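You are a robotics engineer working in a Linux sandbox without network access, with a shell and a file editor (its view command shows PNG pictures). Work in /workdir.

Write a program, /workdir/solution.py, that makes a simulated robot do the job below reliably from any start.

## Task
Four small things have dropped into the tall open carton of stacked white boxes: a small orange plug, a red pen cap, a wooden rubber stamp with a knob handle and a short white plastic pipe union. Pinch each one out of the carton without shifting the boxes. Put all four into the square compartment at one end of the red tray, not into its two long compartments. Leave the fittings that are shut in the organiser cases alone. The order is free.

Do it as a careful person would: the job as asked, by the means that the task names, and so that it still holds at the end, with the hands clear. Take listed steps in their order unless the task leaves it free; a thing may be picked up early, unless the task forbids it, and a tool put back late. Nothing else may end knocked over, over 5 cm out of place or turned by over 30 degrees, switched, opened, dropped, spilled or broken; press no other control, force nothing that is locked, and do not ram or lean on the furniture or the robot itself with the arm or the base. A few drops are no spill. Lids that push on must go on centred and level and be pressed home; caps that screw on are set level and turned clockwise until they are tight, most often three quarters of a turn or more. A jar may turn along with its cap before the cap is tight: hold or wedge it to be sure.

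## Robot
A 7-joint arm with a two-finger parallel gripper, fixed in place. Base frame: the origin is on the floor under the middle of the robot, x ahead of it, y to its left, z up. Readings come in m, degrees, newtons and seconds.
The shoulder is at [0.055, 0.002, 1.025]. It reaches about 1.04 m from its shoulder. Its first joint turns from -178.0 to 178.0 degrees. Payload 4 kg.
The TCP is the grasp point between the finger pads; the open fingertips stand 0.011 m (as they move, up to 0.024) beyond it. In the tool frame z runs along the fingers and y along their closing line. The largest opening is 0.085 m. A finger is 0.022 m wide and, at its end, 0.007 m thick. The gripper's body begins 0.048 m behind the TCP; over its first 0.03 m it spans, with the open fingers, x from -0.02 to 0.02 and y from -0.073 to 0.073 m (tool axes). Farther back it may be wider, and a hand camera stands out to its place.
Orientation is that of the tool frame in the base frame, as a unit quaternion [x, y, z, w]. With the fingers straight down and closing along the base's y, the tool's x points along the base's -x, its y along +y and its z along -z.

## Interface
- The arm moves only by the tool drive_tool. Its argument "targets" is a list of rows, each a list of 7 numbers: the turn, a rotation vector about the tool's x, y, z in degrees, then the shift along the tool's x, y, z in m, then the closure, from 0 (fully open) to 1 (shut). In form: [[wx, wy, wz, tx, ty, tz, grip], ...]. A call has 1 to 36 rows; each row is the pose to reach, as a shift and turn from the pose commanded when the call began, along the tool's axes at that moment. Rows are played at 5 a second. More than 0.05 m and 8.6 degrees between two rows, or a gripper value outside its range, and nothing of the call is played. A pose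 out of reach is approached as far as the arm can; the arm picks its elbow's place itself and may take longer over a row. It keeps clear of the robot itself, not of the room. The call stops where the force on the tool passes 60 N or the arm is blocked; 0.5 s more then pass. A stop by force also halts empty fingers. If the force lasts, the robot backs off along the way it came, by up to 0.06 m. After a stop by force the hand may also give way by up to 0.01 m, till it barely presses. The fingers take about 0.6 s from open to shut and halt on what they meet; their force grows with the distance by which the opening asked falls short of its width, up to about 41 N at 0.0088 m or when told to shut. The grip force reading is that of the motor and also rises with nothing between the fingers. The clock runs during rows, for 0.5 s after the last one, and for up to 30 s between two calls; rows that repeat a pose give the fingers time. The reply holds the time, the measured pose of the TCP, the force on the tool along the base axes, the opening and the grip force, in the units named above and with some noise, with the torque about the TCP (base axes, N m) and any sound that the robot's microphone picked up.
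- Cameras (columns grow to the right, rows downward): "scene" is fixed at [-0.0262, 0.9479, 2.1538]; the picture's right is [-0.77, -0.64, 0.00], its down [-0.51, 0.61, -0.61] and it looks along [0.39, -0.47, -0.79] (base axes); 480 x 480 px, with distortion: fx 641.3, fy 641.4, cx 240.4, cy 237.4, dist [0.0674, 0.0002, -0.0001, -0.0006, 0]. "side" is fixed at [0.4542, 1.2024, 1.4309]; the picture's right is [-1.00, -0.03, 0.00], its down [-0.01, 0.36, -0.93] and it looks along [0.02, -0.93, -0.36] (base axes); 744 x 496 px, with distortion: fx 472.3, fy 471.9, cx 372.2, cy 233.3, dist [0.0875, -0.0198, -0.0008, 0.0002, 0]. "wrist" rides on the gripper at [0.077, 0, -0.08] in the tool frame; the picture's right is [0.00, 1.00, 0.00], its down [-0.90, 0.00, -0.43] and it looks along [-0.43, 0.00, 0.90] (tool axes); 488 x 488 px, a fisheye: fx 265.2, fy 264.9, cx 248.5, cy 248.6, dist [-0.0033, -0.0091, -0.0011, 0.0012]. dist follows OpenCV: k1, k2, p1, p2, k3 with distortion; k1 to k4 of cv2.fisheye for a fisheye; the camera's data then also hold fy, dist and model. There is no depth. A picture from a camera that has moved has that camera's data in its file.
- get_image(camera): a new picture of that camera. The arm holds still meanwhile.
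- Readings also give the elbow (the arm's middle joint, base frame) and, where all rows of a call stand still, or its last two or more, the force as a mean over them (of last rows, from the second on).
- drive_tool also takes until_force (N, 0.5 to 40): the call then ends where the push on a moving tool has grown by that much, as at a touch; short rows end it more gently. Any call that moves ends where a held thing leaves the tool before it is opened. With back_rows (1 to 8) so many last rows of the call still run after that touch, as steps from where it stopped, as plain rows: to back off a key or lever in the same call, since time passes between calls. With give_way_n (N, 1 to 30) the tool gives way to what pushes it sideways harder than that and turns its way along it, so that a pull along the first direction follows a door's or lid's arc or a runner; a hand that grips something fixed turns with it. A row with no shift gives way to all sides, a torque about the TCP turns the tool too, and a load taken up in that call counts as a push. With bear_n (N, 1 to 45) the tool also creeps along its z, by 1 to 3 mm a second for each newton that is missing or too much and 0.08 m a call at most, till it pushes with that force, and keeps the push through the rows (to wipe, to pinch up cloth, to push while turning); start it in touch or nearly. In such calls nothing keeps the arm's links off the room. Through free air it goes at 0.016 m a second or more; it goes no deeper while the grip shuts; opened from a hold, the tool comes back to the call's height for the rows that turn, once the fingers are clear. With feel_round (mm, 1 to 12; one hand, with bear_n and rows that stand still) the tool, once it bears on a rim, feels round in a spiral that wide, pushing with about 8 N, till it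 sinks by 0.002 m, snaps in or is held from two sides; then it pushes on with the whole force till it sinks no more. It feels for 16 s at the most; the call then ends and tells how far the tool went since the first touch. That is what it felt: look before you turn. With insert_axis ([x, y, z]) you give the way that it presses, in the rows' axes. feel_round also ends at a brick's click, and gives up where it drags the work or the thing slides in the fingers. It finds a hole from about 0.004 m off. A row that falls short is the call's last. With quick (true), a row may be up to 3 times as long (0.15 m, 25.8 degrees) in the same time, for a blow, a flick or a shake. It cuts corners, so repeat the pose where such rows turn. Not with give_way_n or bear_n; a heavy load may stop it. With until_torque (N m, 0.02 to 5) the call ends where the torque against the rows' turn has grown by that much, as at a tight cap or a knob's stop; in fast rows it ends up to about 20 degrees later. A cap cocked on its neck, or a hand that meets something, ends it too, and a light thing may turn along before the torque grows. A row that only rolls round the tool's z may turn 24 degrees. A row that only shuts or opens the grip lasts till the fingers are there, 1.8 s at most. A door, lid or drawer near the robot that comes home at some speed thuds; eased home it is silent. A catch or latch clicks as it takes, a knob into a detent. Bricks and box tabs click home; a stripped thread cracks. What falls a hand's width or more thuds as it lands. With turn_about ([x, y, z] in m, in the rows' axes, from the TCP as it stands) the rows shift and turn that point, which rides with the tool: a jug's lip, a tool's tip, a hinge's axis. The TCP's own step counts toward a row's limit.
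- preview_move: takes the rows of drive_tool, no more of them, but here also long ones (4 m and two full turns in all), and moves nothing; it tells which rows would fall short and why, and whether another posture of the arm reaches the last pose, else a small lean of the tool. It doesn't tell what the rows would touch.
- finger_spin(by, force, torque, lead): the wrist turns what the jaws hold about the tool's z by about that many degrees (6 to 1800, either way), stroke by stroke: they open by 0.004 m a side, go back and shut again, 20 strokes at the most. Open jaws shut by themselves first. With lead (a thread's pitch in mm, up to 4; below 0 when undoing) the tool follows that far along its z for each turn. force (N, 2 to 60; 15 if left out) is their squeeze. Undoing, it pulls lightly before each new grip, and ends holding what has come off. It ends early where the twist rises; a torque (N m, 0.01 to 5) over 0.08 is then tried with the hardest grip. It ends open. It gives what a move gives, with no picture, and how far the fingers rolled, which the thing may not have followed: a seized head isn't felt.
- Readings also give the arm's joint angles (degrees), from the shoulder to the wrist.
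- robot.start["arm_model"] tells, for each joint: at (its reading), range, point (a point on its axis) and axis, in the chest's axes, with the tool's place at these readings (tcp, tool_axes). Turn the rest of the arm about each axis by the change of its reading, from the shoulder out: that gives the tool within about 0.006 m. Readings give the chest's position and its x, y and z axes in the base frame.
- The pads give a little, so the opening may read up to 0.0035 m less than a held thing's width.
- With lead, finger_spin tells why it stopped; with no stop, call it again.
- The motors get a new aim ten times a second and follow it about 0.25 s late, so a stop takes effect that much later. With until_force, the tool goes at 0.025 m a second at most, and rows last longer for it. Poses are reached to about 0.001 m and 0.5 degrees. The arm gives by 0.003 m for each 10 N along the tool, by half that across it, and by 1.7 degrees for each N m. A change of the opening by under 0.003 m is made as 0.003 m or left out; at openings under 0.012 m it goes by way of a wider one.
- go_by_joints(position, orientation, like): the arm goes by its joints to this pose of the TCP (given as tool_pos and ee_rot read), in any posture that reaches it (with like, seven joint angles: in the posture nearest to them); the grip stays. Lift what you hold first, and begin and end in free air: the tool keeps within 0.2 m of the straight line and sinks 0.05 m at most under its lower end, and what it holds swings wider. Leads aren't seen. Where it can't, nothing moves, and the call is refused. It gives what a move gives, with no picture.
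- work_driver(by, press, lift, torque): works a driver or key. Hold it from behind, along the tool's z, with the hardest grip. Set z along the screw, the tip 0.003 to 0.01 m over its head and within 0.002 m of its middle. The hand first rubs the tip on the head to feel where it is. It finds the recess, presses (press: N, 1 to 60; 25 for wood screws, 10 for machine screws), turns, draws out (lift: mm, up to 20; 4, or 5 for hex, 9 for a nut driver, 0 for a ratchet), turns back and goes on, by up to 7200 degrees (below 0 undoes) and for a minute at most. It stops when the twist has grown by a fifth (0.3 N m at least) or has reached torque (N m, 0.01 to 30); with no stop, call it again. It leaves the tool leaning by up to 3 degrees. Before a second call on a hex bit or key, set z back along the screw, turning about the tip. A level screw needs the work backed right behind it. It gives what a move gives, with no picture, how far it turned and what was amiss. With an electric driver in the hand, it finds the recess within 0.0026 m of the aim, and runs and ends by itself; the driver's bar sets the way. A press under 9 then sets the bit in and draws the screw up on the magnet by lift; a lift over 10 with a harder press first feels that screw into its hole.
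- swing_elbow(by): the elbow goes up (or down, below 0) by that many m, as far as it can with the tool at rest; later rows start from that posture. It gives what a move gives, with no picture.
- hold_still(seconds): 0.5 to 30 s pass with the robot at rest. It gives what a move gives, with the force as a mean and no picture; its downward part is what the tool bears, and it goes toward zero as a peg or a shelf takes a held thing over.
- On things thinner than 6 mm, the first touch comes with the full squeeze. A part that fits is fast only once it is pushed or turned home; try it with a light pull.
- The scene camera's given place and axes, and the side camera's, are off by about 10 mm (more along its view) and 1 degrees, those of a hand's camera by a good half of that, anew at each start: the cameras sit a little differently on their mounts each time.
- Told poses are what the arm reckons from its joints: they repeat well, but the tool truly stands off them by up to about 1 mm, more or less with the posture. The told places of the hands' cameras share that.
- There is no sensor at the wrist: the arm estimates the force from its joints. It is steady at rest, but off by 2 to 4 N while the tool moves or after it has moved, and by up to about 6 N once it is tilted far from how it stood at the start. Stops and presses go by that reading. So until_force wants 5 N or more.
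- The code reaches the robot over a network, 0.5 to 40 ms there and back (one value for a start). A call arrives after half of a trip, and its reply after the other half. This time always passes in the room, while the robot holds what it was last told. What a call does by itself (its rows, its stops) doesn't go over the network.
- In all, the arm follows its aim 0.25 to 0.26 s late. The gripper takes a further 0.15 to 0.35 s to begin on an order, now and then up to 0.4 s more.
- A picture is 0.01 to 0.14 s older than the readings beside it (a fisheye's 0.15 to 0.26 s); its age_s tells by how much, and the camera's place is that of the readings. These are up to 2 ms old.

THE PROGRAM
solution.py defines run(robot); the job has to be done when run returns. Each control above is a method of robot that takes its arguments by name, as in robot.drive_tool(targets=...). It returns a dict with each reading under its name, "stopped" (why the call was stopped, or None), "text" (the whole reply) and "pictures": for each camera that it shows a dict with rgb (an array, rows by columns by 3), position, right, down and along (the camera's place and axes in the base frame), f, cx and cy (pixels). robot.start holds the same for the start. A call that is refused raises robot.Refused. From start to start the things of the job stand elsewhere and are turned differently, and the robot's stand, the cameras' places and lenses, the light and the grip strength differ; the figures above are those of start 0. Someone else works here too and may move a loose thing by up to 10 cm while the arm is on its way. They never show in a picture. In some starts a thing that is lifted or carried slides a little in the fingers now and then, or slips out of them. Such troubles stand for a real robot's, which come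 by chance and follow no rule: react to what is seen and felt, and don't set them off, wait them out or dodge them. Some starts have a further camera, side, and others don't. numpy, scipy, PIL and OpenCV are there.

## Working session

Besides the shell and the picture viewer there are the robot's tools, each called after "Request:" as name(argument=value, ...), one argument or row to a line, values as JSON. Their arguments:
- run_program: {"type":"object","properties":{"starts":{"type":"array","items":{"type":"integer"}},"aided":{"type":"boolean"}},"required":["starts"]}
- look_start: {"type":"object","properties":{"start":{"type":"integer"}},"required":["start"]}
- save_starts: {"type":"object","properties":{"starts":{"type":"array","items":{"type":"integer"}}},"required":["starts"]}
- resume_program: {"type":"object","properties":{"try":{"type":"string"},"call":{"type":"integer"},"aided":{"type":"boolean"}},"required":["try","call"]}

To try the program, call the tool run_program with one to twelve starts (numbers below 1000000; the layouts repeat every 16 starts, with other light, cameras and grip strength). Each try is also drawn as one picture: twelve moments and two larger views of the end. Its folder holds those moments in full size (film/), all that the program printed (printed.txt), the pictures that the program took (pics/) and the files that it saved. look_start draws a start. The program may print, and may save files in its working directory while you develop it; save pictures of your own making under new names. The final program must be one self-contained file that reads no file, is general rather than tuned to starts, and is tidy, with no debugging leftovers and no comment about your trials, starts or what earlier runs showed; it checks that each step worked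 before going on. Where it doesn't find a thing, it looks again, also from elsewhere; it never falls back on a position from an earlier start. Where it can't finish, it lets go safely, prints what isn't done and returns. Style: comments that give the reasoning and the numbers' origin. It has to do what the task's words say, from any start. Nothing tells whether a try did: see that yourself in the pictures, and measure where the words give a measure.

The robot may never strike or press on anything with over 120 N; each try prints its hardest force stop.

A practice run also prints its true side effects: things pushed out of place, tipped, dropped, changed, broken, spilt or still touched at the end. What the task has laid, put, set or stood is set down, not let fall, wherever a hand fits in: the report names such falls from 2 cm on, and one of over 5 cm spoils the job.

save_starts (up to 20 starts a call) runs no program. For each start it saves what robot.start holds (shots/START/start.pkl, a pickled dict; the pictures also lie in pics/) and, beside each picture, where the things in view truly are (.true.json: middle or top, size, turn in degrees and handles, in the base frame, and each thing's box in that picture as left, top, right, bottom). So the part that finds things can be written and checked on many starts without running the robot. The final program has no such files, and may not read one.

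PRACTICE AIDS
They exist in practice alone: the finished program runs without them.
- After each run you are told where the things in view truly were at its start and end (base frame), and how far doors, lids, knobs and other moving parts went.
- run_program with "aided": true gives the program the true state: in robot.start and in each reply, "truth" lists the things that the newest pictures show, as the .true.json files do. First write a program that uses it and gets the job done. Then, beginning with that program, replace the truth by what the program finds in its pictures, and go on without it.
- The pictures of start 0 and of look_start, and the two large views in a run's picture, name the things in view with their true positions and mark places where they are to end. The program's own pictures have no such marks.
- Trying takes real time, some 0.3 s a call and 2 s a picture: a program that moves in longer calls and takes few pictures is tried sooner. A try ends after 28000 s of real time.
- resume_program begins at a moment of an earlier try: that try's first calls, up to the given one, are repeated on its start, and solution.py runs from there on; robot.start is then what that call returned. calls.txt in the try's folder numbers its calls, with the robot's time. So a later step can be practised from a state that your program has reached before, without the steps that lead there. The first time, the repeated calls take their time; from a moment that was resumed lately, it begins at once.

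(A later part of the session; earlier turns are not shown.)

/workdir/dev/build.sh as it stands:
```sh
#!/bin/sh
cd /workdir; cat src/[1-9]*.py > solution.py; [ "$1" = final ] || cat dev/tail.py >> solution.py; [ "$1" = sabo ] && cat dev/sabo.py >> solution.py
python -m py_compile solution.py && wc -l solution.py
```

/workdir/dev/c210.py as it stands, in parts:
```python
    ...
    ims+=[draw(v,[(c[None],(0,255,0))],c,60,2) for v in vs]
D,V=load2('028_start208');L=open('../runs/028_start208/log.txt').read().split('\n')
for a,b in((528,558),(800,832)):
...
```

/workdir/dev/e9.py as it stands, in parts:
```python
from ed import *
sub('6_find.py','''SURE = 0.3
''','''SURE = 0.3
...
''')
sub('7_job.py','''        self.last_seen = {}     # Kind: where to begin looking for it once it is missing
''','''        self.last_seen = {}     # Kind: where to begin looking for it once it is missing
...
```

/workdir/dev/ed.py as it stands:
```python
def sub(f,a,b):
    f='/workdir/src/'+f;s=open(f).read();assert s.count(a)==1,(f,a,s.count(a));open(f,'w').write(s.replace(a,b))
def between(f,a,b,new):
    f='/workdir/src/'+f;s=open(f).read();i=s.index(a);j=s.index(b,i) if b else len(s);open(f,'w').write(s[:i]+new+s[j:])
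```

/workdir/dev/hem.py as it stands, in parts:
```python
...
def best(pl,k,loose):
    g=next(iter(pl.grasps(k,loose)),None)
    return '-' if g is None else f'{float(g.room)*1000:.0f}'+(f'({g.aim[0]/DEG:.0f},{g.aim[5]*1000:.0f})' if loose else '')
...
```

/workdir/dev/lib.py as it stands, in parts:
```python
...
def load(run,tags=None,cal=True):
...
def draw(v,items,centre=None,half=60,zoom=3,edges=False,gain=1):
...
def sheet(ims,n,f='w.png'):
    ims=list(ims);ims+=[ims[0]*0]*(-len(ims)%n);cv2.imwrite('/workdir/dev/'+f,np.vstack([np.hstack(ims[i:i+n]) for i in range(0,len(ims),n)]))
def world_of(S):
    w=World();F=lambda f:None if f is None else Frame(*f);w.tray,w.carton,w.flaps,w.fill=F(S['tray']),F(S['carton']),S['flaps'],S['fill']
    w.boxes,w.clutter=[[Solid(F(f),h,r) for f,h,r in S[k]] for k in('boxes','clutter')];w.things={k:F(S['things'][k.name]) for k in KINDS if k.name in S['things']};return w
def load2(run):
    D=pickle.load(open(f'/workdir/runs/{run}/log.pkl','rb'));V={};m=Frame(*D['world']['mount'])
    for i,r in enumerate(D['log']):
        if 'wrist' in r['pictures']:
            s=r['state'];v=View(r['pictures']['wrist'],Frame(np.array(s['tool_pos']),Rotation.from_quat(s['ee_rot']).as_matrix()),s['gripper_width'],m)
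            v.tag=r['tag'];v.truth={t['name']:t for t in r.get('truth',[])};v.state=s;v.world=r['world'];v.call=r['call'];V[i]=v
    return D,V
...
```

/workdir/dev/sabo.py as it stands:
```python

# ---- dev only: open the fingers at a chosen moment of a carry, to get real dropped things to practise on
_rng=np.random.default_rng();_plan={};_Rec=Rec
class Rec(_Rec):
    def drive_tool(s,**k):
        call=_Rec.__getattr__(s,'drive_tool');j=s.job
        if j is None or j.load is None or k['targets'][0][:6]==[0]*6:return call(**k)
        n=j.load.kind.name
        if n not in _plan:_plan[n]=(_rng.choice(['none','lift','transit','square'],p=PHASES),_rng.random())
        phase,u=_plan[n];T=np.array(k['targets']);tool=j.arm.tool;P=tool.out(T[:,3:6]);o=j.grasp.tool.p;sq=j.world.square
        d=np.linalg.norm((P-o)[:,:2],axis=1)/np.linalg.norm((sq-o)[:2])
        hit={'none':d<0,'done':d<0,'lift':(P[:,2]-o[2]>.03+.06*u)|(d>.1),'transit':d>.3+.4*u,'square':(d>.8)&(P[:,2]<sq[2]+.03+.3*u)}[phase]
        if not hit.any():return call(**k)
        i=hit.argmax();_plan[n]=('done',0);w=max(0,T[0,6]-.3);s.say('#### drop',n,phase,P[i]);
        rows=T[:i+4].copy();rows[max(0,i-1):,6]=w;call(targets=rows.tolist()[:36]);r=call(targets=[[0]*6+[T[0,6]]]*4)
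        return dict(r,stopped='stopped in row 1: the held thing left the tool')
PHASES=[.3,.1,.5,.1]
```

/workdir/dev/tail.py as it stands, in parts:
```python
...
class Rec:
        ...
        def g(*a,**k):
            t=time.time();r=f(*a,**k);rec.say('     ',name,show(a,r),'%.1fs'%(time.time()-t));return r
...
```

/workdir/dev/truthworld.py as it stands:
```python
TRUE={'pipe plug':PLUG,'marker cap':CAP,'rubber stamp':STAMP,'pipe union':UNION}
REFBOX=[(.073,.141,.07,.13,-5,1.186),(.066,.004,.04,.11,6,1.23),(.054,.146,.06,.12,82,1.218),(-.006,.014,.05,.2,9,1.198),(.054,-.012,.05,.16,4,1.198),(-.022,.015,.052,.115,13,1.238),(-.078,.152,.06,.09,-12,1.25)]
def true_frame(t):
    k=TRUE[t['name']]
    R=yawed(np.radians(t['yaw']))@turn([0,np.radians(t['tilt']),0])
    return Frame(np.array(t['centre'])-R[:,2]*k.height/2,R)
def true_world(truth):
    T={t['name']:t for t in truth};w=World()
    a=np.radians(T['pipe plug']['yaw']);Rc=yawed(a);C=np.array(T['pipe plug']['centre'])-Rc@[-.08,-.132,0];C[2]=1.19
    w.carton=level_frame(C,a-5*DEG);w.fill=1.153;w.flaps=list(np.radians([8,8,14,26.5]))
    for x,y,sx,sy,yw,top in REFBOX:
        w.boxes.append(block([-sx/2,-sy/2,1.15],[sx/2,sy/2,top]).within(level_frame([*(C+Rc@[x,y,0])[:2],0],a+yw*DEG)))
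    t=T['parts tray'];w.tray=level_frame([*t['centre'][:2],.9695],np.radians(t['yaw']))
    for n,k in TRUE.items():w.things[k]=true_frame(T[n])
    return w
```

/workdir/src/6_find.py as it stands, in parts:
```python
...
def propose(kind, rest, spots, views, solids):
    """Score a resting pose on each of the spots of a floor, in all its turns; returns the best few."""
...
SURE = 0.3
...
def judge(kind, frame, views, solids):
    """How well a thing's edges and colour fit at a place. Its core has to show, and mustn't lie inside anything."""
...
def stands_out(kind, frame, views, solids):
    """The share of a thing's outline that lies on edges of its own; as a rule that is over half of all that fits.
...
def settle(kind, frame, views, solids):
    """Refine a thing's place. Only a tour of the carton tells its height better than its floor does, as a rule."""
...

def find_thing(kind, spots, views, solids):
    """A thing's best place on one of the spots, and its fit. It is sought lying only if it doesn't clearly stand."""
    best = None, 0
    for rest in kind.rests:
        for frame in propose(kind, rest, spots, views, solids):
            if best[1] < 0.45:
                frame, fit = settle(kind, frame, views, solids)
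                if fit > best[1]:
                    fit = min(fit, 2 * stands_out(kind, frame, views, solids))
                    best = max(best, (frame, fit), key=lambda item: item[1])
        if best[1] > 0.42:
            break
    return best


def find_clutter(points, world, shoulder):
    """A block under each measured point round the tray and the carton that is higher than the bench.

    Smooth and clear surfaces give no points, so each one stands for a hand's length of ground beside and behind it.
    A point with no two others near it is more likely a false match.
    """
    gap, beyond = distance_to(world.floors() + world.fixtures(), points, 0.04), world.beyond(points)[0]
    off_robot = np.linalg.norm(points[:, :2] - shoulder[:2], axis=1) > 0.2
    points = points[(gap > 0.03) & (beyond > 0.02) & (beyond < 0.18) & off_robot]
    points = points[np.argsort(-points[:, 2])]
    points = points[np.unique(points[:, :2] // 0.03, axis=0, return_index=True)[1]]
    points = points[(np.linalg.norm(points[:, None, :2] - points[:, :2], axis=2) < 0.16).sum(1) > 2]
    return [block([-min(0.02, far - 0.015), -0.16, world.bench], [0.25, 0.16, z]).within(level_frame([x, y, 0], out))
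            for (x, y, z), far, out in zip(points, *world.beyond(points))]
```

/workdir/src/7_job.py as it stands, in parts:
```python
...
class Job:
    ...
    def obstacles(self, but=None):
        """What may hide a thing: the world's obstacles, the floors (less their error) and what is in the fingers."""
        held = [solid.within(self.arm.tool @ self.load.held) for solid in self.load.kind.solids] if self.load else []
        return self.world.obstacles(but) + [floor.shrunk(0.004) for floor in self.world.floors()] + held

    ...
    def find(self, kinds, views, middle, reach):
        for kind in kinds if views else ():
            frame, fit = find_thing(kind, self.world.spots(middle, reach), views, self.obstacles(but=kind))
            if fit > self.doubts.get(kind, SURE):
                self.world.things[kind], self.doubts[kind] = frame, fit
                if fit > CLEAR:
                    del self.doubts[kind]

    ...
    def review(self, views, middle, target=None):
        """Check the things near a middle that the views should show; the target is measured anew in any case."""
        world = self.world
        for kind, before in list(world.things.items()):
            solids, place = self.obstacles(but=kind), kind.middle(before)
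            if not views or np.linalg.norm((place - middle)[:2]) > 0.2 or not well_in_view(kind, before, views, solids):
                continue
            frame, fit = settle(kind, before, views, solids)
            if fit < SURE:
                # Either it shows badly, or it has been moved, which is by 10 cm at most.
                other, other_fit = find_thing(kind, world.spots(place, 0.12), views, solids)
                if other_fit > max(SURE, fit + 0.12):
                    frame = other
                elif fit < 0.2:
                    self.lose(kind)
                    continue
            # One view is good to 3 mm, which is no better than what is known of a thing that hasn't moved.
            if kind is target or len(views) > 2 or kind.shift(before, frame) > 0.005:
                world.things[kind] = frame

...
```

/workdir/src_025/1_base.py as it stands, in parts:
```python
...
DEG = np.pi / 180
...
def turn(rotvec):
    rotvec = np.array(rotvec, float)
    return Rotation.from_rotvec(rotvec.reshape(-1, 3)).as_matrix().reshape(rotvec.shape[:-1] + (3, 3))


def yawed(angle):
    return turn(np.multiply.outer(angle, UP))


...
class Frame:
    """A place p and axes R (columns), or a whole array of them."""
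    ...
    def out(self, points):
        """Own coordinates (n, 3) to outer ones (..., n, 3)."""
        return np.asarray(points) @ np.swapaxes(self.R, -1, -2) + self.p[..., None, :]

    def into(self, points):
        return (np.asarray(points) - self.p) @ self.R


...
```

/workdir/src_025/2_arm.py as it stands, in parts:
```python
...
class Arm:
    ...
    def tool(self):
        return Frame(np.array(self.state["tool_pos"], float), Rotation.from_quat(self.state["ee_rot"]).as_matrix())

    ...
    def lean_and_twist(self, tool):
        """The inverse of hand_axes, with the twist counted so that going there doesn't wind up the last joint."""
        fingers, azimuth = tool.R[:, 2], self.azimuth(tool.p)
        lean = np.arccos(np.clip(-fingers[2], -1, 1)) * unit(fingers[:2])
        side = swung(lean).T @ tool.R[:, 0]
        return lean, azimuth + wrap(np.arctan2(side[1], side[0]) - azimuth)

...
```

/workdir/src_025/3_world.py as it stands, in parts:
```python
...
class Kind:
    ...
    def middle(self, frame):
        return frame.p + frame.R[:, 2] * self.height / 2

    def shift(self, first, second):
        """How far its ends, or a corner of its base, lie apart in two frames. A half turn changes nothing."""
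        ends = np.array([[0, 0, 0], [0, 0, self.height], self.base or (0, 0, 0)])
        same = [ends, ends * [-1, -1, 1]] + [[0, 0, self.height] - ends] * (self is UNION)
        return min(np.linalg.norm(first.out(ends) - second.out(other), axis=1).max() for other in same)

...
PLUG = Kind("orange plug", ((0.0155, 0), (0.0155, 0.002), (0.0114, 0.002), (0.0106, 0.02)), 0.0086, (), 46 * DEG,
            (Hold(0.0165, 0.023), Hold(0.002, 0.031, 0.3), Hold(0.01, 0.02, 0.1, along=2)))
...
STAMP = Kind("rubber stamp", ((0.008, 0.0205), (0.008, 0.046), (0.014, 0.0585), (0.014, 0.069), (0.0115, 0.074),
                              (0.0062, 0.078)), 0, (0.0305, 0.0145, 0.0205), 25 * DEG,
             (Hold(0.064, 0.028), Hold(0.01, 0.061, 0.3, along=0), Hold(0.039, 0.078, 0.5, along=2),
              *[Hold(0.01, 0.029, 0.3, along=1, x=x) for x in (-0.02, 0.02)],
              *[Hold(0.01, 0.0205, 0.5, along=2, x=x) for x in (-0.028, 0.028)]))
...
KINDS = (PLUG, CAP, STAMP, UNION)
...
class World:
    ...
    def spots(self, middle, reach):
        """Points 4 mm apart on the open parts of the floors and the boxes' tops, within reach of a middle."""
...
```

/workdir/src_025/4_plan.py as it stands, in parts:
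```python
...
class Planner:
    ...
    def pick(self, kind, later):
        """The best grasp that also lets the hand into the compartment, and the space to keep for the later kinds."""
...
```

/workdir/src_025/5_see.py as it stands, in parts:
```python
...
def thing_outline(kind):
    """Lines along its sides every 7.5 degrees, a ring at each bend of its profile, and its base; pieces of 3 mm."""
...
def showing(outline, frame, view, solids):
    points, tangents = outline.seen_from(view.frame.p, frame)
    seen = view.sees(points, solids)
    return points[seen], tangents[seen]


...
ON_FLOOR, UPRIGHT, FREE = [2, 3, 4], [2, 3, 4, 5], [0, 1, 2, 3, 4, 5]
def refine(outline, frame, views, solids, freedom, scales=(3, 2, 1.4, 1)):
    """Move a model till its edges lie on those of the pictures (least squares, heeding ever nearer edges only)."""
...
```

View /workdir/dev/w.png

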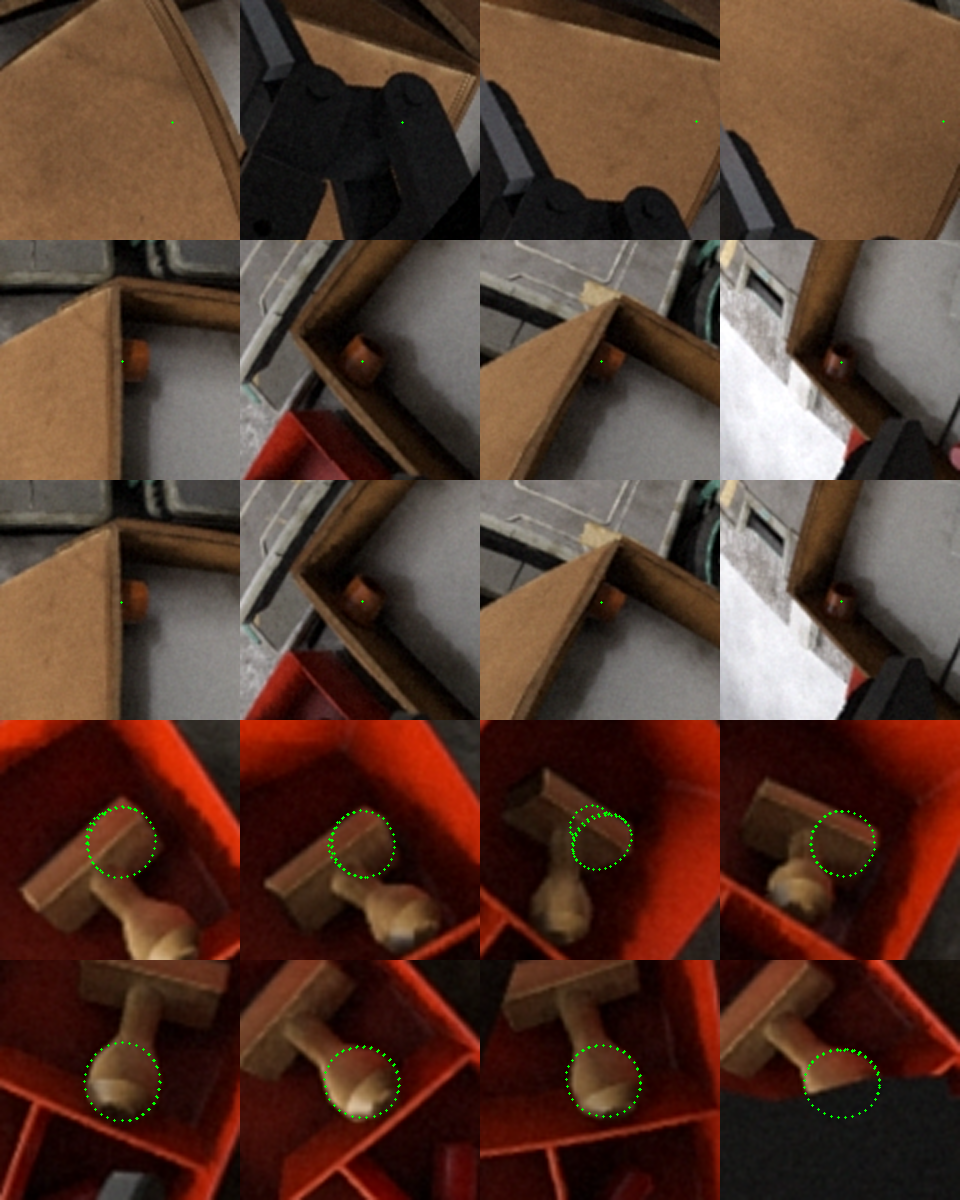

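```bash
cd /workdir/runs && grep -n "^##\|pick \|pinch\|find_thing.*union\|close_in drive\|stopped" 028_start216/log.txt | cut -c1-210 | sed -n '22,90p'
```

```text
203:      pick pipe union lean 28 twist 0 room 9.0 w 0.038 span 0.038 away [0.     0.     0.0455] 0.3s
204:144 close_in drive_tool 5  t 298.4 [0.4254, 0.45, 1.1491] F [-1.6, -1.1, 0.3] w 0.0541 0.0 q [45, 38, -1, 34, -10, 104, 2] 
209:148 close_in drive_tool 5 8 t 307.3 [0.6899, 0.2658, 1.232] F [-0.6, 1.9, 1.1] w 0.0541 0.0 q [24, 39, 6, 22, -5, 91, 1] 
212:150 pinch drive_tool 5  t 309.6 [0.6899, 0.2658, 1.2323] F [-0.4, 1.8, 0.9] w 0.0367 21.0 q [24, 39, 6, 22, -5, 91, 1] 
213:151 pinch drive_tool 2  t 310.8 [0.6818, 0.257, 1.2779] F [-1.6, 0.0, 1.7] w 0.0347 1.8 q [23, 38, 6, 15, -5, 96, 1] 
215:152 deliver go cross drive_tool 1  t 311.8 [0.6826, 0.2574, 1.2834] F [-1.4, 0.2, 0.2] w 0.0292 0.1 q [23, 37, 6, 16, -5, 94, 1] stopped in row 1: the held thing left the tool; the commanded pose is now the
217:## the pipe union slipped; looking again
231:      find_thing pipe union 0.55 1.7s
232:      pick pipe union lean 31 twist 30 room 9.0 w 0.038 span 0.038 away [0.     0.     0.0458] 0.9s
233:166 close_in drive_tool 5  t 333.9 [0.69, 0.1009, 1.3319] F [-0.3, 2.0, 1.4] w 0.0544 0.1 q [-4, 35, 0, 16, -27, 98, 1] 
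237:169 close_in drive_tool 5 8 t 339.5 [0.6835, 0.2428, 1.2326] F [0.1, -0.3, 1.7] w 0.0544 0.1 q [12, 37, -2, 27, -18, 90, 34] 
240:171 pinch drive_tool 5  t 342.4 [0.6835, 0.2428, 1.2328] F [0.2, 0.4, 1.6] w 0.0371 20.6 q [12, 37, -2, 27, -18, 90, 34] 
241:172 pinch drive_tool 2  t 343.6 [0.6832, 0.2429, 1.2786] F [0.8, 1.2, -1.0] w 0.0371 20.5 q [12, 37, -2, 19, -18, 94, 33] 
244:#### drop pipe union transit [0.4505 0.3656 1.3036]
248:## the pipe union slipped; looking again
270:      find_thing pipe union 0.50 5.7s
271:      pick pipe union lean 26 twist 65 room 6.5 w 0.038 span 0.052 away [-0.0246 -0.0015  0.0508] 89.1s
272:190 close_in drive_tool 5  t 403.2 [0.4193, 0.4977, 1.1493] F [-0.3, -0.6, 1.1] w 0.068 0.0 q [57, 46, 5, 16, 0, 112, 1] 
279:195 close_in drive_tool 5 8 t 419.1 [0.3608, 0.3321, 0.9201] F [1.1, 1.7, 0.6] w 0.068 0.1 q [66, 20, 4, 115, 36, 37, 22] 
281:197 pinch drive_tool 5  t 421.3 [0.3609, 0.3325, 0.9208] F [1.5, 1.3, 1.9] w 0.0405 20.8 q [66, 20, 4, 115, 37, 38, 22] 
282:198 pinch drive_tool 2  t 422.5 [0.3365, 0.3304, 0.9716] F [0.5, 0.9, 0.8] w 0.0292 0.1 q [67, 14, 0, 112, 32, 47, 26] stopped in row 2: the held thing left the tool; the commanded pose is now the measured 
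283:199 pinch arrived hold_still 0  t 424.0 [0.3365, 0.3305, 0.9716] F [0.5, 1.0, 1.0] w 0.0292 0.0 q [67, 14, 0, 112, 32, 47, 26] 
284:## the pipe union slipped; looking again
308:      find_thing pipe union 0.54 9.8s
309:      pick pipe union lean 25 twist 65 room 8.2 w 0.038 span 0.04 away [-0.0265  0.0153  0.051 ] 87.2s
310:216 close_in drive_tool 5  t 492.3 [0.3565, 0.1467, 1.1488] F [-0.4, -0.2, 2.5] w 0.0564 0.0 q [37, -15, 15, 105, -6, 67, -29] 
317:221 close_in drive_tool 5 8 t 514.0 [0.3609, 0.3299, 0.9204] F [0.3, 0.6, 0.6] w 0.0564 0.0 q [60, 18, -1, 117, 39, 34, 20] 
346:      pick pipe union lean 19 twist 69 room 4.5 w 0.038 span 0.038 away [-0.0543  0.      0.0543] 4.7s
347:224 close_in drive_tool 5  t 523.0 [0.3343, 0.3455, 0.9713] F [0.2, 1.0, 1.1] w 0.053 0.2 q [62, 14, -5, 112, 33, 45, 24] 
350:227 close_in drive_tool 7 8 t 529.5 [0.3647, 0.3327, 0.917] F [0.1, 0.5, 2.0] w 0.053 0.1 q [55, 24, -6, 106, 28, 48, 38] 
352:229 pinch drive_tool 5  t 531.7 [0.3647, 0.3328, 0.9173] F [0.0, 0.7, 2.1] w 0.0381 20.5 q [55, 24, -6, 106, 28, 48, 38] 
353:230 pinch drive_tool 4  t 533.2 [0.3005, 0.3229, 0.9712] F [-0.4, 2.4, -0.9] w 0.0381 20.7 q [60, 15, -9, 108, 25, 57, 34] 
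362:237 deliver review_tray tour go cross drive_tool 19  t 549.9 [0.4525, 0.421, 1.2191] F [0.2, -0.1, 1.6] w 0.0289 0.2 q [43, 30, 1, 36, -8, 100, -18] stopped in row 13: the held thing left the tool; the comm
364:## the pipe union slipped; looking again
396:      find_thing pipe union 0.34 12.9s
425:      find_thing pipe union 0.38 11.4s
426:      pick pipe union lean 12 twist -20 room 7.7 w 0.038 span 0.048 away [-0.0107  0.0178  0.0982] 102.8s
427:262 close_in drive_tool 5  t 635.1 [0.2997, 0.3308, 1.1494] F [0.4, -0.5, 0.1] w 0.0639 0.0 q [48, -10, 0, 106, -10, 52, 45] 
433:267 close_in drive_tool 8 8 t 650.9 [0.4029, 0.4207, 0.9249] F [-0.2, -0.3, 2.9] w 0.0639 0.1 q [58, 41, 1, 71, 10, 74, -29] stopped in row 6: the force on the tool changed by as much as was asked; the comm
435:## the hand was stopped on its way down to the pipe union; looking again
466:      find_thing pipe union 0.39 18.1s
467:      pick pipe union lean 13 twist -21 room 7.3 w 0.038 span 0.048 away [-0.0114  0.0193  0.0988] 106.4s
468:282 close_in drive_tool 5  t 708.2 [0.2996, 0.3307, 1.1493] F [1.0, 0.2, 0.5] w 0.0639 0.0 q [47, -10, -1, 106, -10, 51, 46] 
474:287 close_in drive_tool 8 8 t 724.0 [0.4032, 0.4213, 0.9251] F [0.7, 0.7, 3.2] w 0.0639 0.0 q [57, 41, 0, 70, 12, 74, -31] stopped in row 5: the force on the tool changed by as much as was asked; the comman
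476:## the hand was stopped on its way down to the pipe union; looking again
489:## Not seen in the square compartment: pipe union
```

```bash
cd /workdir/runs && for r in 010* 012* 019* 020* 028*; do echo -n "$r: "; grep "picture" $r/log.txt | grep -c "deliver \(review_tray\|look_round\)" | tr '\n' ' ';  grep -A3 "picture.* deliver$" $r/log.txt | grep best_fit | awk '{print $(NF-1)}' | tr '\n' ' '; echo; done; sed -n 352,364p 028_start216/log.txt | cut -c1-200
```

```text
010_start33: 0 0.47 0.48 0.62 0.57 
010_start35: 0 0.47 0.49 0.51 0.54 
010_start37: 0 0.56 0.50 0.49 
010_start38: 0 0.46 0.48 0.59 
010_start39: 0 0.48 0.50 0.61 0.53 
010_start40: 0 0.47 0.49 0.50 0.56 
010_start48: 0 0.49 0.58 0.51 0.43 
012_start41: 0 0.40 0.47 0.49 0.61 
012_start42: 0 0.46 0.60 0.53 0.59 
012_start43: 0 0.52 0.56 0.56 0.56 
012_start44: 0 0.39 0.47 0.51 0.62 
012_start45: 0 0.45 0.43 0.53 0.35 
012_start46: 0 0.49 0.53 0.49 0.58 
012_start47: 0 0.43 0.51 0.52 0.56 
019_start49: 0 0.51 0.43 0.48 0.63 
019_start50: 0 0.54 0.61 0.64 0.53 
019_start51: 0 0.46 0.55 0.49 0.63 
019_start52: 0 0.46 0.58 0.49 0.48 
019_start53: 0 0.51 0.48 0.53 0.57 
019_start54: 0 0.45 0.48 0.51 0.56 
019_start55: 0 0.51 0.48 0.52 0.61 
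020_start56: 0 0.53 0.47 0.47 0.59 
020_start57: 0 0.49 0.60 0.48 0.59 
020_start58: 0 0.48 0.57 0.49 0.63 
020_start59: 0 0.49 0.53 0.55 0.58 
020_start60: 0 0.56 0.48 0.55 0.59 
020_start61: 0 0.53 0.49 0.53 0.61 
020_start62: 0 0.41 0.42 0.49 0.57 
028_start208: 0 
028_start209: 0 0.51 0.62 
028_start210: 0 0.47 0.55 0.61 
028_start212: 0 0.47 0.57 0.54 
028_start214: 0 0.48 0.39 
028_start216: 1 0.48 0.53 0.10 
028_start219: 0 0.34 0.64 
229 pinch drive_tool 5  t 531.7 [0.3647, 0.3328, 0.9173] F [0.0, 0.7, 2.1] w 0.0381 20.5 q [55, 24, -6, 106, 28, 48, 38] 
230 pinch drive_tool 4  t 533.2 [0.3005, 0.3229, 0.9712] F [-0.4, 2.4, -0.9] w 0.0381 20.7 q [60, 15, -9, 108, 25, 57, 34] 
      set_down lean 16 twist -13 room 5.3 [0.3029 0.4432 0.9358] merit -1.0 up 0.27
231 deliver go cross drive_tool 1 10 t 535.1 [0.284, 0.313, 0.9711] F [2.0, 0.7, 0.2] w 0.0381 20.1 q [61, 13, -10, 110, 25, 57, 32] 
232 deliver go cross drive_tool 5 10 t 539.7 [0.2829, 0.3131, 1.0736] F [-0.5, -0.2, 0.3] w 0.0381 20.9 q [60, 7, -11, 97, 21, 74, 40] 
233 deliver go cross drive_tool 16  t 543.5 [0.3037, 0.4434, 1.0729] F [1.0, 0.6, 0.1] w 0.0377 20.0 q [72, 28, 2, 67, 15, 88, -23] 
234 picture 64 deliver
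      best_fit [0.3771 0.5044 0.9694] 0.10 0.5s
235 deliver review_tray tour go cross drive_tool 12  t 546.8 [0.3771, 0.4704, 1.2192] F [0.2, -0.5, 1.0] w 0.0377 20.0 q [42, 26, -13, 45, -8, 92, 37] 
236 picture 65 deliver review_tray tour
237 deliver review_tray tour go cross drive_tool 19  t 549.9 [0.4525, 0.421, 1.2191] F [0.2, -0.1, 1.6] w 0.0289 0.2 q [43, 30, 1, 36, -8, 100, -18] stopped in row 13: the held thing left the tool; th
238 deliver review_tray tour go cross arrived hold_still 0  t 551.4 [0.4525, 0.4211, 1.2191] F [-0.2, 0.0, 2.0] w 0.0289 0.1 q [43, 30, 1, 36, -8, 100, -18] 
## the pipe union slipped; looking again
```

```bash
cd /workdir/dev && cat > c210b.py <<'E'
from lib import *
D,V=load2('028_start210')
class R:start=D['start']
c=np.array([0.689,-0.089,1.164]);ims=[]
for I in([36,37,38,39],[90,91,92,93]):
    vs=[V[i] for i in I];job=Job(R);w=job.world=world_of(vs[-1].world);so=job.obstacles(PLUG);best=(None,0)
    for yaw in np.arange(0,360,15):
        A=yawed(yaw*DEG)@turn([0,np.pi/2,0]);f=Frame(c-A[:,2]*.01,A);f=refine(thing_outline(PLUG),f,vs,so,ON_FLOOR,(5,3,2,1.4,1));j=judge(PLUG,f,vs,so)
        if j>.2:print(yaw,round(j,2),round(2*stands_out(PLUG,f,vs,so),2),f.R[:,2].round(2),(PLUG.middle(f)-c).round(3))
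        if j>best[1] and f.R[1,2]<-.8:best=f,j
    f=best[0];ims+=[draw(v,[(showing(thing_outline(PLUG),f,v,so)[0],(0,255,0))],c,30,4,edges=True,gain=1.6) for v in vs]
sheet(ims,4);w.things[PLUG]=f;print(w.fill,w.carton.into(PLUG.middle(f)))
try:g,_=job.planner.pick(PLUG,[]);print(g.room,g.load.width,job.arm.lean_and_twist(g.tool))
except Trouble as e:print(e)
E
python c210b.py
```

```text
0 0.22 0.11 [0.99 0.1  0.  ] [-0.002 -0.003  0.   ]
15 0.22 0.12 [0.99 0.15 0.  ] [-0.002 -0.003  0.   ]
210 0.21 0.19 [-0.75 -0.66  0.  ] [-0.006 -0.005  0.   ]
240 0.43 0.2 [-0.02 -1.    0.  ] [ 0.001 -0.001  0.   ]
255 0.43 0.2 [-0.02 -1.    0.  ] [ 0.001 -0.001  0.   ]
270 0.43 0.2 [-0.02 -1.    0.  ] [ 0.001 -0.001  0.   ]
285 0.25 0.22 [ 0.45 -0.89  0.  ] [-0.001 -0.004  0.   ]
300 0.25 0.22 [ 0.45 -0.89  0.  ] [-0.001 -0.004  0.   ]
330 0.21 0.15 [ 0.86 -0.51  0.  ] [-0.001 -0.002  0.   ]
345 0.21 0.11 [ 0.99 -0.14  0.  ] [-0.001 -0.002  0.   ]
0 0.2 0.09 [ 0.99 -0.15  0.  ] [-0.002 -0.002  0.   ]
45 0.25 0.11 [0.72 0.69 0.  ] [0.002 0.005 0.   ]
225 0.41 0.16 [-0.07 -1.    0.  ] [ 0.    -0.001  0.   ]
240 0.41 0.16 [-0.07 -1.    0.  ] [ 0.    -0.001  0.   ]
255 0.41 0.16 [-0.07 -1.    0.  ] [ 0.    -0.001  0.   ]
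270 0.41 0.16 [-0.07 -1.    0.  ] [ 0.    -0.001  0.   ]
285 0.41 0.16 [-0.07 -1.    0.  ] [ 0.    -0.001  0.   ]
300 0.21 0.23 [ 0.61 -0.79  0.  ] [ 0.    -0.004  0.   ]
330 0.23 0.11 [ 0.95 -0.3   0.  ] [-0.002 -0.002  0.   ]
345 0.2 0.09 [ 0.99 -0.16  0.  ] [-0.002 -0.002  0.   ]
1.1537399948727194 [-0.101  -0.2038 -0.0289]Traceback (most recent call last):
  File "/workdir/dev/c210b.py", line 13, in <module>
    try:g,_=job.planner.pick(PLUG,[]);print(g.room,g.load.width,job.arm.lean_and_twist(g.tool))
            ~~~~~~~~~~~~~~~~^^^^^^^^^
  File "/workdir/src/4_plan.py", line 524, in pick
    for grasp in self.grasps(kind, loose):
                 ~~~~~~~~~~~^^^^^^^^^^^^^
  File "/workdir/src/4_plan.py", line 331, in grasps
    thing, solids, choices = self.world.things[kind], self.world.obstacles(but=kind), []
                             ~~~~~~~~~~~~~~~~~^^^^^^
KeyError: Kind(name='orange plug', profile=((0.0155, 0), (0.0155, 0.002), (0.0114, 0.002), (0.0106, 0.02)), bore=0.0086, base=(), slack=0.8028514559173916, holds=(Hold(z=0.0165, width=0.023, cost=0.0, along=None, x=0.0), Hold(z=0.002, width=0.031, cost=0.3, along=None, x=0.0), Hold(z=0.01, width=0.02, cost=0.1, along=2, x=0.0)))
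```

View /workdir/dev/w.png

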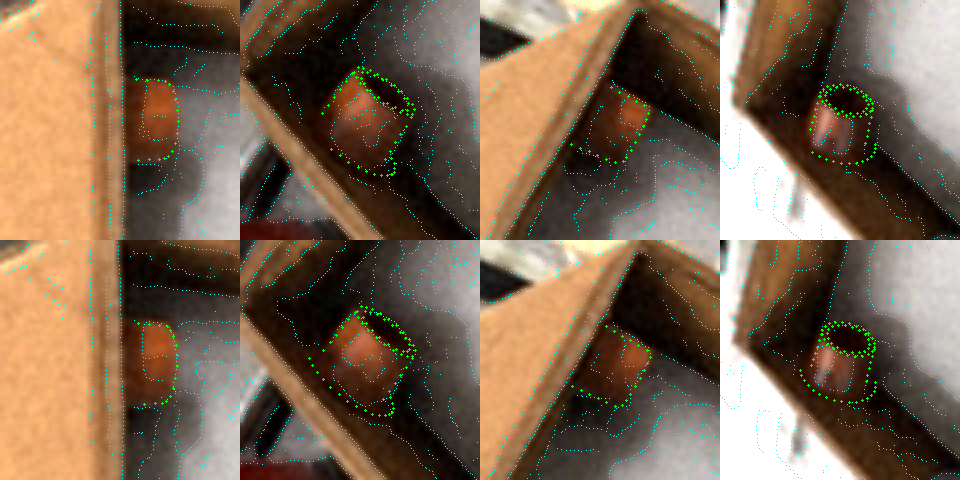

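```bash
cd /workdir/dev && sed -i 's/^try:g,_=job.planner/job.planner.world=w\ntry:g,_=job.planner/' c210b.py && (python c210b.py | tail -2) & cd /workdir/dev; cat > ph8.py <<'E'
from lib import *
for run in sys.argv[1:]:
    D,V=load2(run)
    class R:start=D['start']
    I=[i for i,v in V.items() if 'look_round' in v.tag];G=[I[j:j+4] for j in range(0,len(I),4)];n=0
    for g in G:
        vs=[V[i] for i in g];job=Job(R);w=job.world=world_of(vs[-1].world)
        if min(v.tool.p[2] for v in vs)<1.3 or len(g)<4 or n>=3:continue
        n+=1;T={k:np.array(t['centre']) for v in vs for k,nm in zip(KINDS,('pipe plug','marker cap','rubber stamp','pipe union')) for x,t in v.truth.items() if x==nm}
        sp=w.spots(w.carton.p,.26);sp=sp[sp[:,2]>1.1];s=''
        for k in KINDS:
            so=job.obstacles(k);C=[(0,0)]
            for rest in k.rests:
                for f in propose(k,rest,sp[np.linalg.norm(sp-T[k],axis=1)>.07] if k in T else sp,vs,so):
                    f,fit=settle(k,f,vs,so)
                    if k not in T or np.linalg.norm(k.middle(f)-T[k])>.03:C.append((round(float(fit),2),round(float(2*stands_out(k,f,vs,so)),2)))
            s+=f' {k.name[-4:]} {max(C)}'
        print(run,g[0],s,flush=True)
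E
timeout 560 python ph8.py 028_start208 028_start210 028_start212 028_start219; wait
```

```text
1.1537399948727194 [-0.101  -0.2038 -0.0289]
0.0017622025 0.023 (array([0.3207, 0.1944]), np.float64(-1.6800733680327358))
028_start208 26  plug (0.25, 0.04)  cap (0.14, 0.18) tamp (0.11, 0.06) nion (0.16, 0.08)
028_start208 44  plug (0.11, 0.01)  cap (0.0, 0.1) tamp (0.12, 0.07) nion (0.24, 0.18)
028_start208 48  plug (0.24, 0.13)  cap (0.05, 0.09) tamp (0.24, 0.17) nion (0.24, 0.07)
028_start210 36  plug (0.12, 0.04)  cap (0.02, -0.04) tamp (0.19, 0.03) nion (0.14, 0.1)
028_start210 44  plug (0.14, 0.03)  cap (0.11, 0.28) tamp (0.21, 0.18) nion (0.15, 0.15)
028_start210 74  plug (0.1, 0.18)  cap (0.08, 0.23) tamp (0.18, -0.0) nion (0.21, 0.07)
028_start212 33  plug (0.12, 0.01)  cap (0.01, -0.02) tamp (0.23, 0.16) nion (0.19, 0.09)
028_start212 51  plug (0.13, 0.02)  cap (0.01, 0.07) tamp (0.16, 0.13) nion (0.26, 0.08)
028_start212 59  plug (0.22, 0.01)  cap (0.02, 0.05) tamp (0.14, 0.16) nion (0.15, 0.06)
028_start219 59  plug (0.12, 0.03)  cap (0, 0) tamp (0.17, 0.13) nion (0.18, 0.11)
028_start219 63  plug (0.17, 0.05)  cap (0.03, 0.03) tamp (0.29, 0.02) nion (0.15, 0.06)
028_start219 67  plug (0.08, 0.02)  cap (0, 0) tamp (0.31, 0.03) nion (0.22, 0.2)
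```

```bash
cd /workdir/dev && cat > e10.py <<'E'
from ed import *
between('6_find.py','def find_thing(','def find_clutter(','''# A lying plug is level where its flange has dropped into a gap, as between the packed boxes and the carton's wall.
SUNK_PLUG = Frame(np.array([-PLUG.height / 2, 0, PLUG.profile[2][0]]), turn([0, np.pi / 2, 0]))


def find_thing(kind, spots, views, solids, tray):
    """A thing's best place on one of the spots, and its fit. It is sought lying only if it doesn't clearly stand."""
    best = None, 0
    for rest in kind.rests + [SUNK_PLUG] * (kind is PLUG):
        for frame in propose(kind, rest, spots, views, solids):
            if best[1] < 0.45:
                frame, fit = settle(kind, frame, views, solids)
                # Down by the tray colour tells little, so there the edges have to tell more.
                if fit > best[1] and frame.p[2] < tray.p[2]:
                    fit = min(fit, 2 * stands_out(kind, frame, views, solids))
                best = max(best, (frame, fit), key=lambda item: item[1])
        if best[1] > 0.42:
            break
    return best


''')
sub('7_job.py','''        for kind in kinds if views else ():
            frame, fit = find_thing(kind, self.world.spots(middle, reach), views, self.obstacles(but=kind))
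            if fit > self.doubts.get(kind, SURE):
                self.world.things[kind], self.doubts[kind] = frame, fit
''','''        """Large things are sought first, since a part of one can pass for a small one, as the knob for the plug."""
        world = self.world
        for kind in reversed(kinds) if views else ():
            frame, fit = find_thing(kind, world.spots(middle, reach), views, self.obstacles(but=kind), world.tray)
            if fit > self.doubts.get(kind, SURE):
                world.things[kind], self.doubts[kind] = frame, fit
''')
sub('7_job.py','''find_thing(kind, world.spots(place, 0.12), views, solids)''','''find_thing(kind, world.spots(place, 0.12), views, solids, world.tray)''')
E
python e10.py; cat > c210c.py <<'E'
from lib import *
D,V=load2('028_start210')
class R:start=D['start']
c=np.array([0.689,-0.089,1.164])
for I in([36,37,38,39],[90,91,92,93]):
    vs=[V[i] for i in I];job=Job(R);w=job.world=world_of(vs[-1].world);job.find([PLUG],vs,w.carton.out([[0,-.1,0]])[0],.2);print(job.doubts.values(),PLUG in w.things and (PLUG.middle(w.things[PLUG])-c,w.things[PLUG].R[:,2]))
D,V=load2('028_start208');L=open('../runs/028_start208/log.txt').read().split('\n')
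I=[int(l.split()[2]) for l in L[528:558] if ' picture ' in l][-4:];vs=[V[i] for i in I];job=Job(R);w=job.world=world_of(vs[-1].world);job.find([PLUG,STAMP],vs,w.square,.2)
print(job.doubts.values(),{k.name:(k.middle(f),f.R[2,2]) for k,f in w.things.items()})
E
python c210c.py & 
cat > surv.py <<'E'
"""the survey's search again, with the current code, against what the run found"""
from lib import *
for run in sys.argv[1:]:
    D,V=load2(run);L=list(V.values());sv=[v for v in L if v.tag.startswith('survey')];w=world_of(L[len(sv)].world)
    class R:start=D['start']
    job=Job(R);job.world=w;old,w.things,w.boxes=w.things,{},[];t=time.time();job.find(KINDS,sv[-17:-5],w.carton.p,.26)
    print(run,[round(k.shift(old[k],w.things[k])*1000,1) if k in w.things else None for k in old],list(job.doubts.values()),round(time.time()-t),flush=True)
E
timeout 550 python surv.py $(ls -d ../runs/019* ../runs/020* | xargs -n1 basename); wait
```

```text
019_start49 [np.float64(0.0), np.float64(0.0), np.float64(0.0), np.float64(0.0)] [] 12
019_start50 [np.float64(0.0), np.float64(0.0), np.float64(0.0), np.float64(0.0)] [] 29
dict_values([]) (array([ 0.0002, -0.0008,  0.0011]), array([-0.0456, -0.999 ,  0.    ]))
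dict_values([]) (array([ 0.0006, -0.001 , -0.0005]), array([-0.0698, -0.9975,  0.0109]))
dict_values([np.float32(0.35630575)]) {'red pen cap': (array([0.4409, 0.5138, 0.8971]), np.float64(2.220446049250312e-16)), 'pipe union': (array([0.6769, 0.3566, 1.1949]), np.float64(0.9999999999999984)), 'orange plug': (array([0.5196, 0.6051, 0.9079]), np.float64(-0.9482232778155865))}
019_start51 [np.float64(0.0), np.float64(0.0), np.float64(0.0), np.float64(0.0)] [] 14
019_start52 [np.float64(0.0), np.float64(0.0), np.float64(0.0), np.float64(0.0)] [] 11
019_start53 [np.float64(0.0), np.float64(0.0), np.float64(0.0), np.float64(0.0)] [] 13
019_start54 [np.float64(0.0), np.float64(0.0), np.float64(0.0), np.float64(0.0)] [] 11
019_start55 [np.float64(0.0), np.float64(0.0), np.float64(0.0), np.float64(0.0)] [] 12
020_start56 [np.float64(0.1), np.float64(0.1), np.float64(0.0), np.float64(0.0)] [] 13
020_start57 [np.float64(0.0), np.float64(0.0), np.float64(0.0), np.float64(0.0)] [] 35
020_start58 [np.float64(0.0), np.float64(0.0), np.float64(0.0), np.float64(0.0)] [] 14
020_start59 [np.float64(0.0), np.float64(0.0), np.float64(0.0), np.float64(0.0)] [] 13
020_start60 [np.float64(0.0), np.float64(0.0), np.float64(0.0), np.float64(0.0)] [] 11
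020_start61 [np.float64(0.0), np.float64(0.0), np.float64(0.0), np.float64(0.0)] [] 9
020_start62 [np.float64(0.0), np.float64(0.0), np.float64(0.0), np.float64(0.0)] [] 11
```

```bash
cd /workdir
awk 'length>120{print FILENAME": "FNR}' src/*.py; sh dev/build.sh; rm -rf src_029; cp -r src src_029
```

```text
2364 solution.py
```

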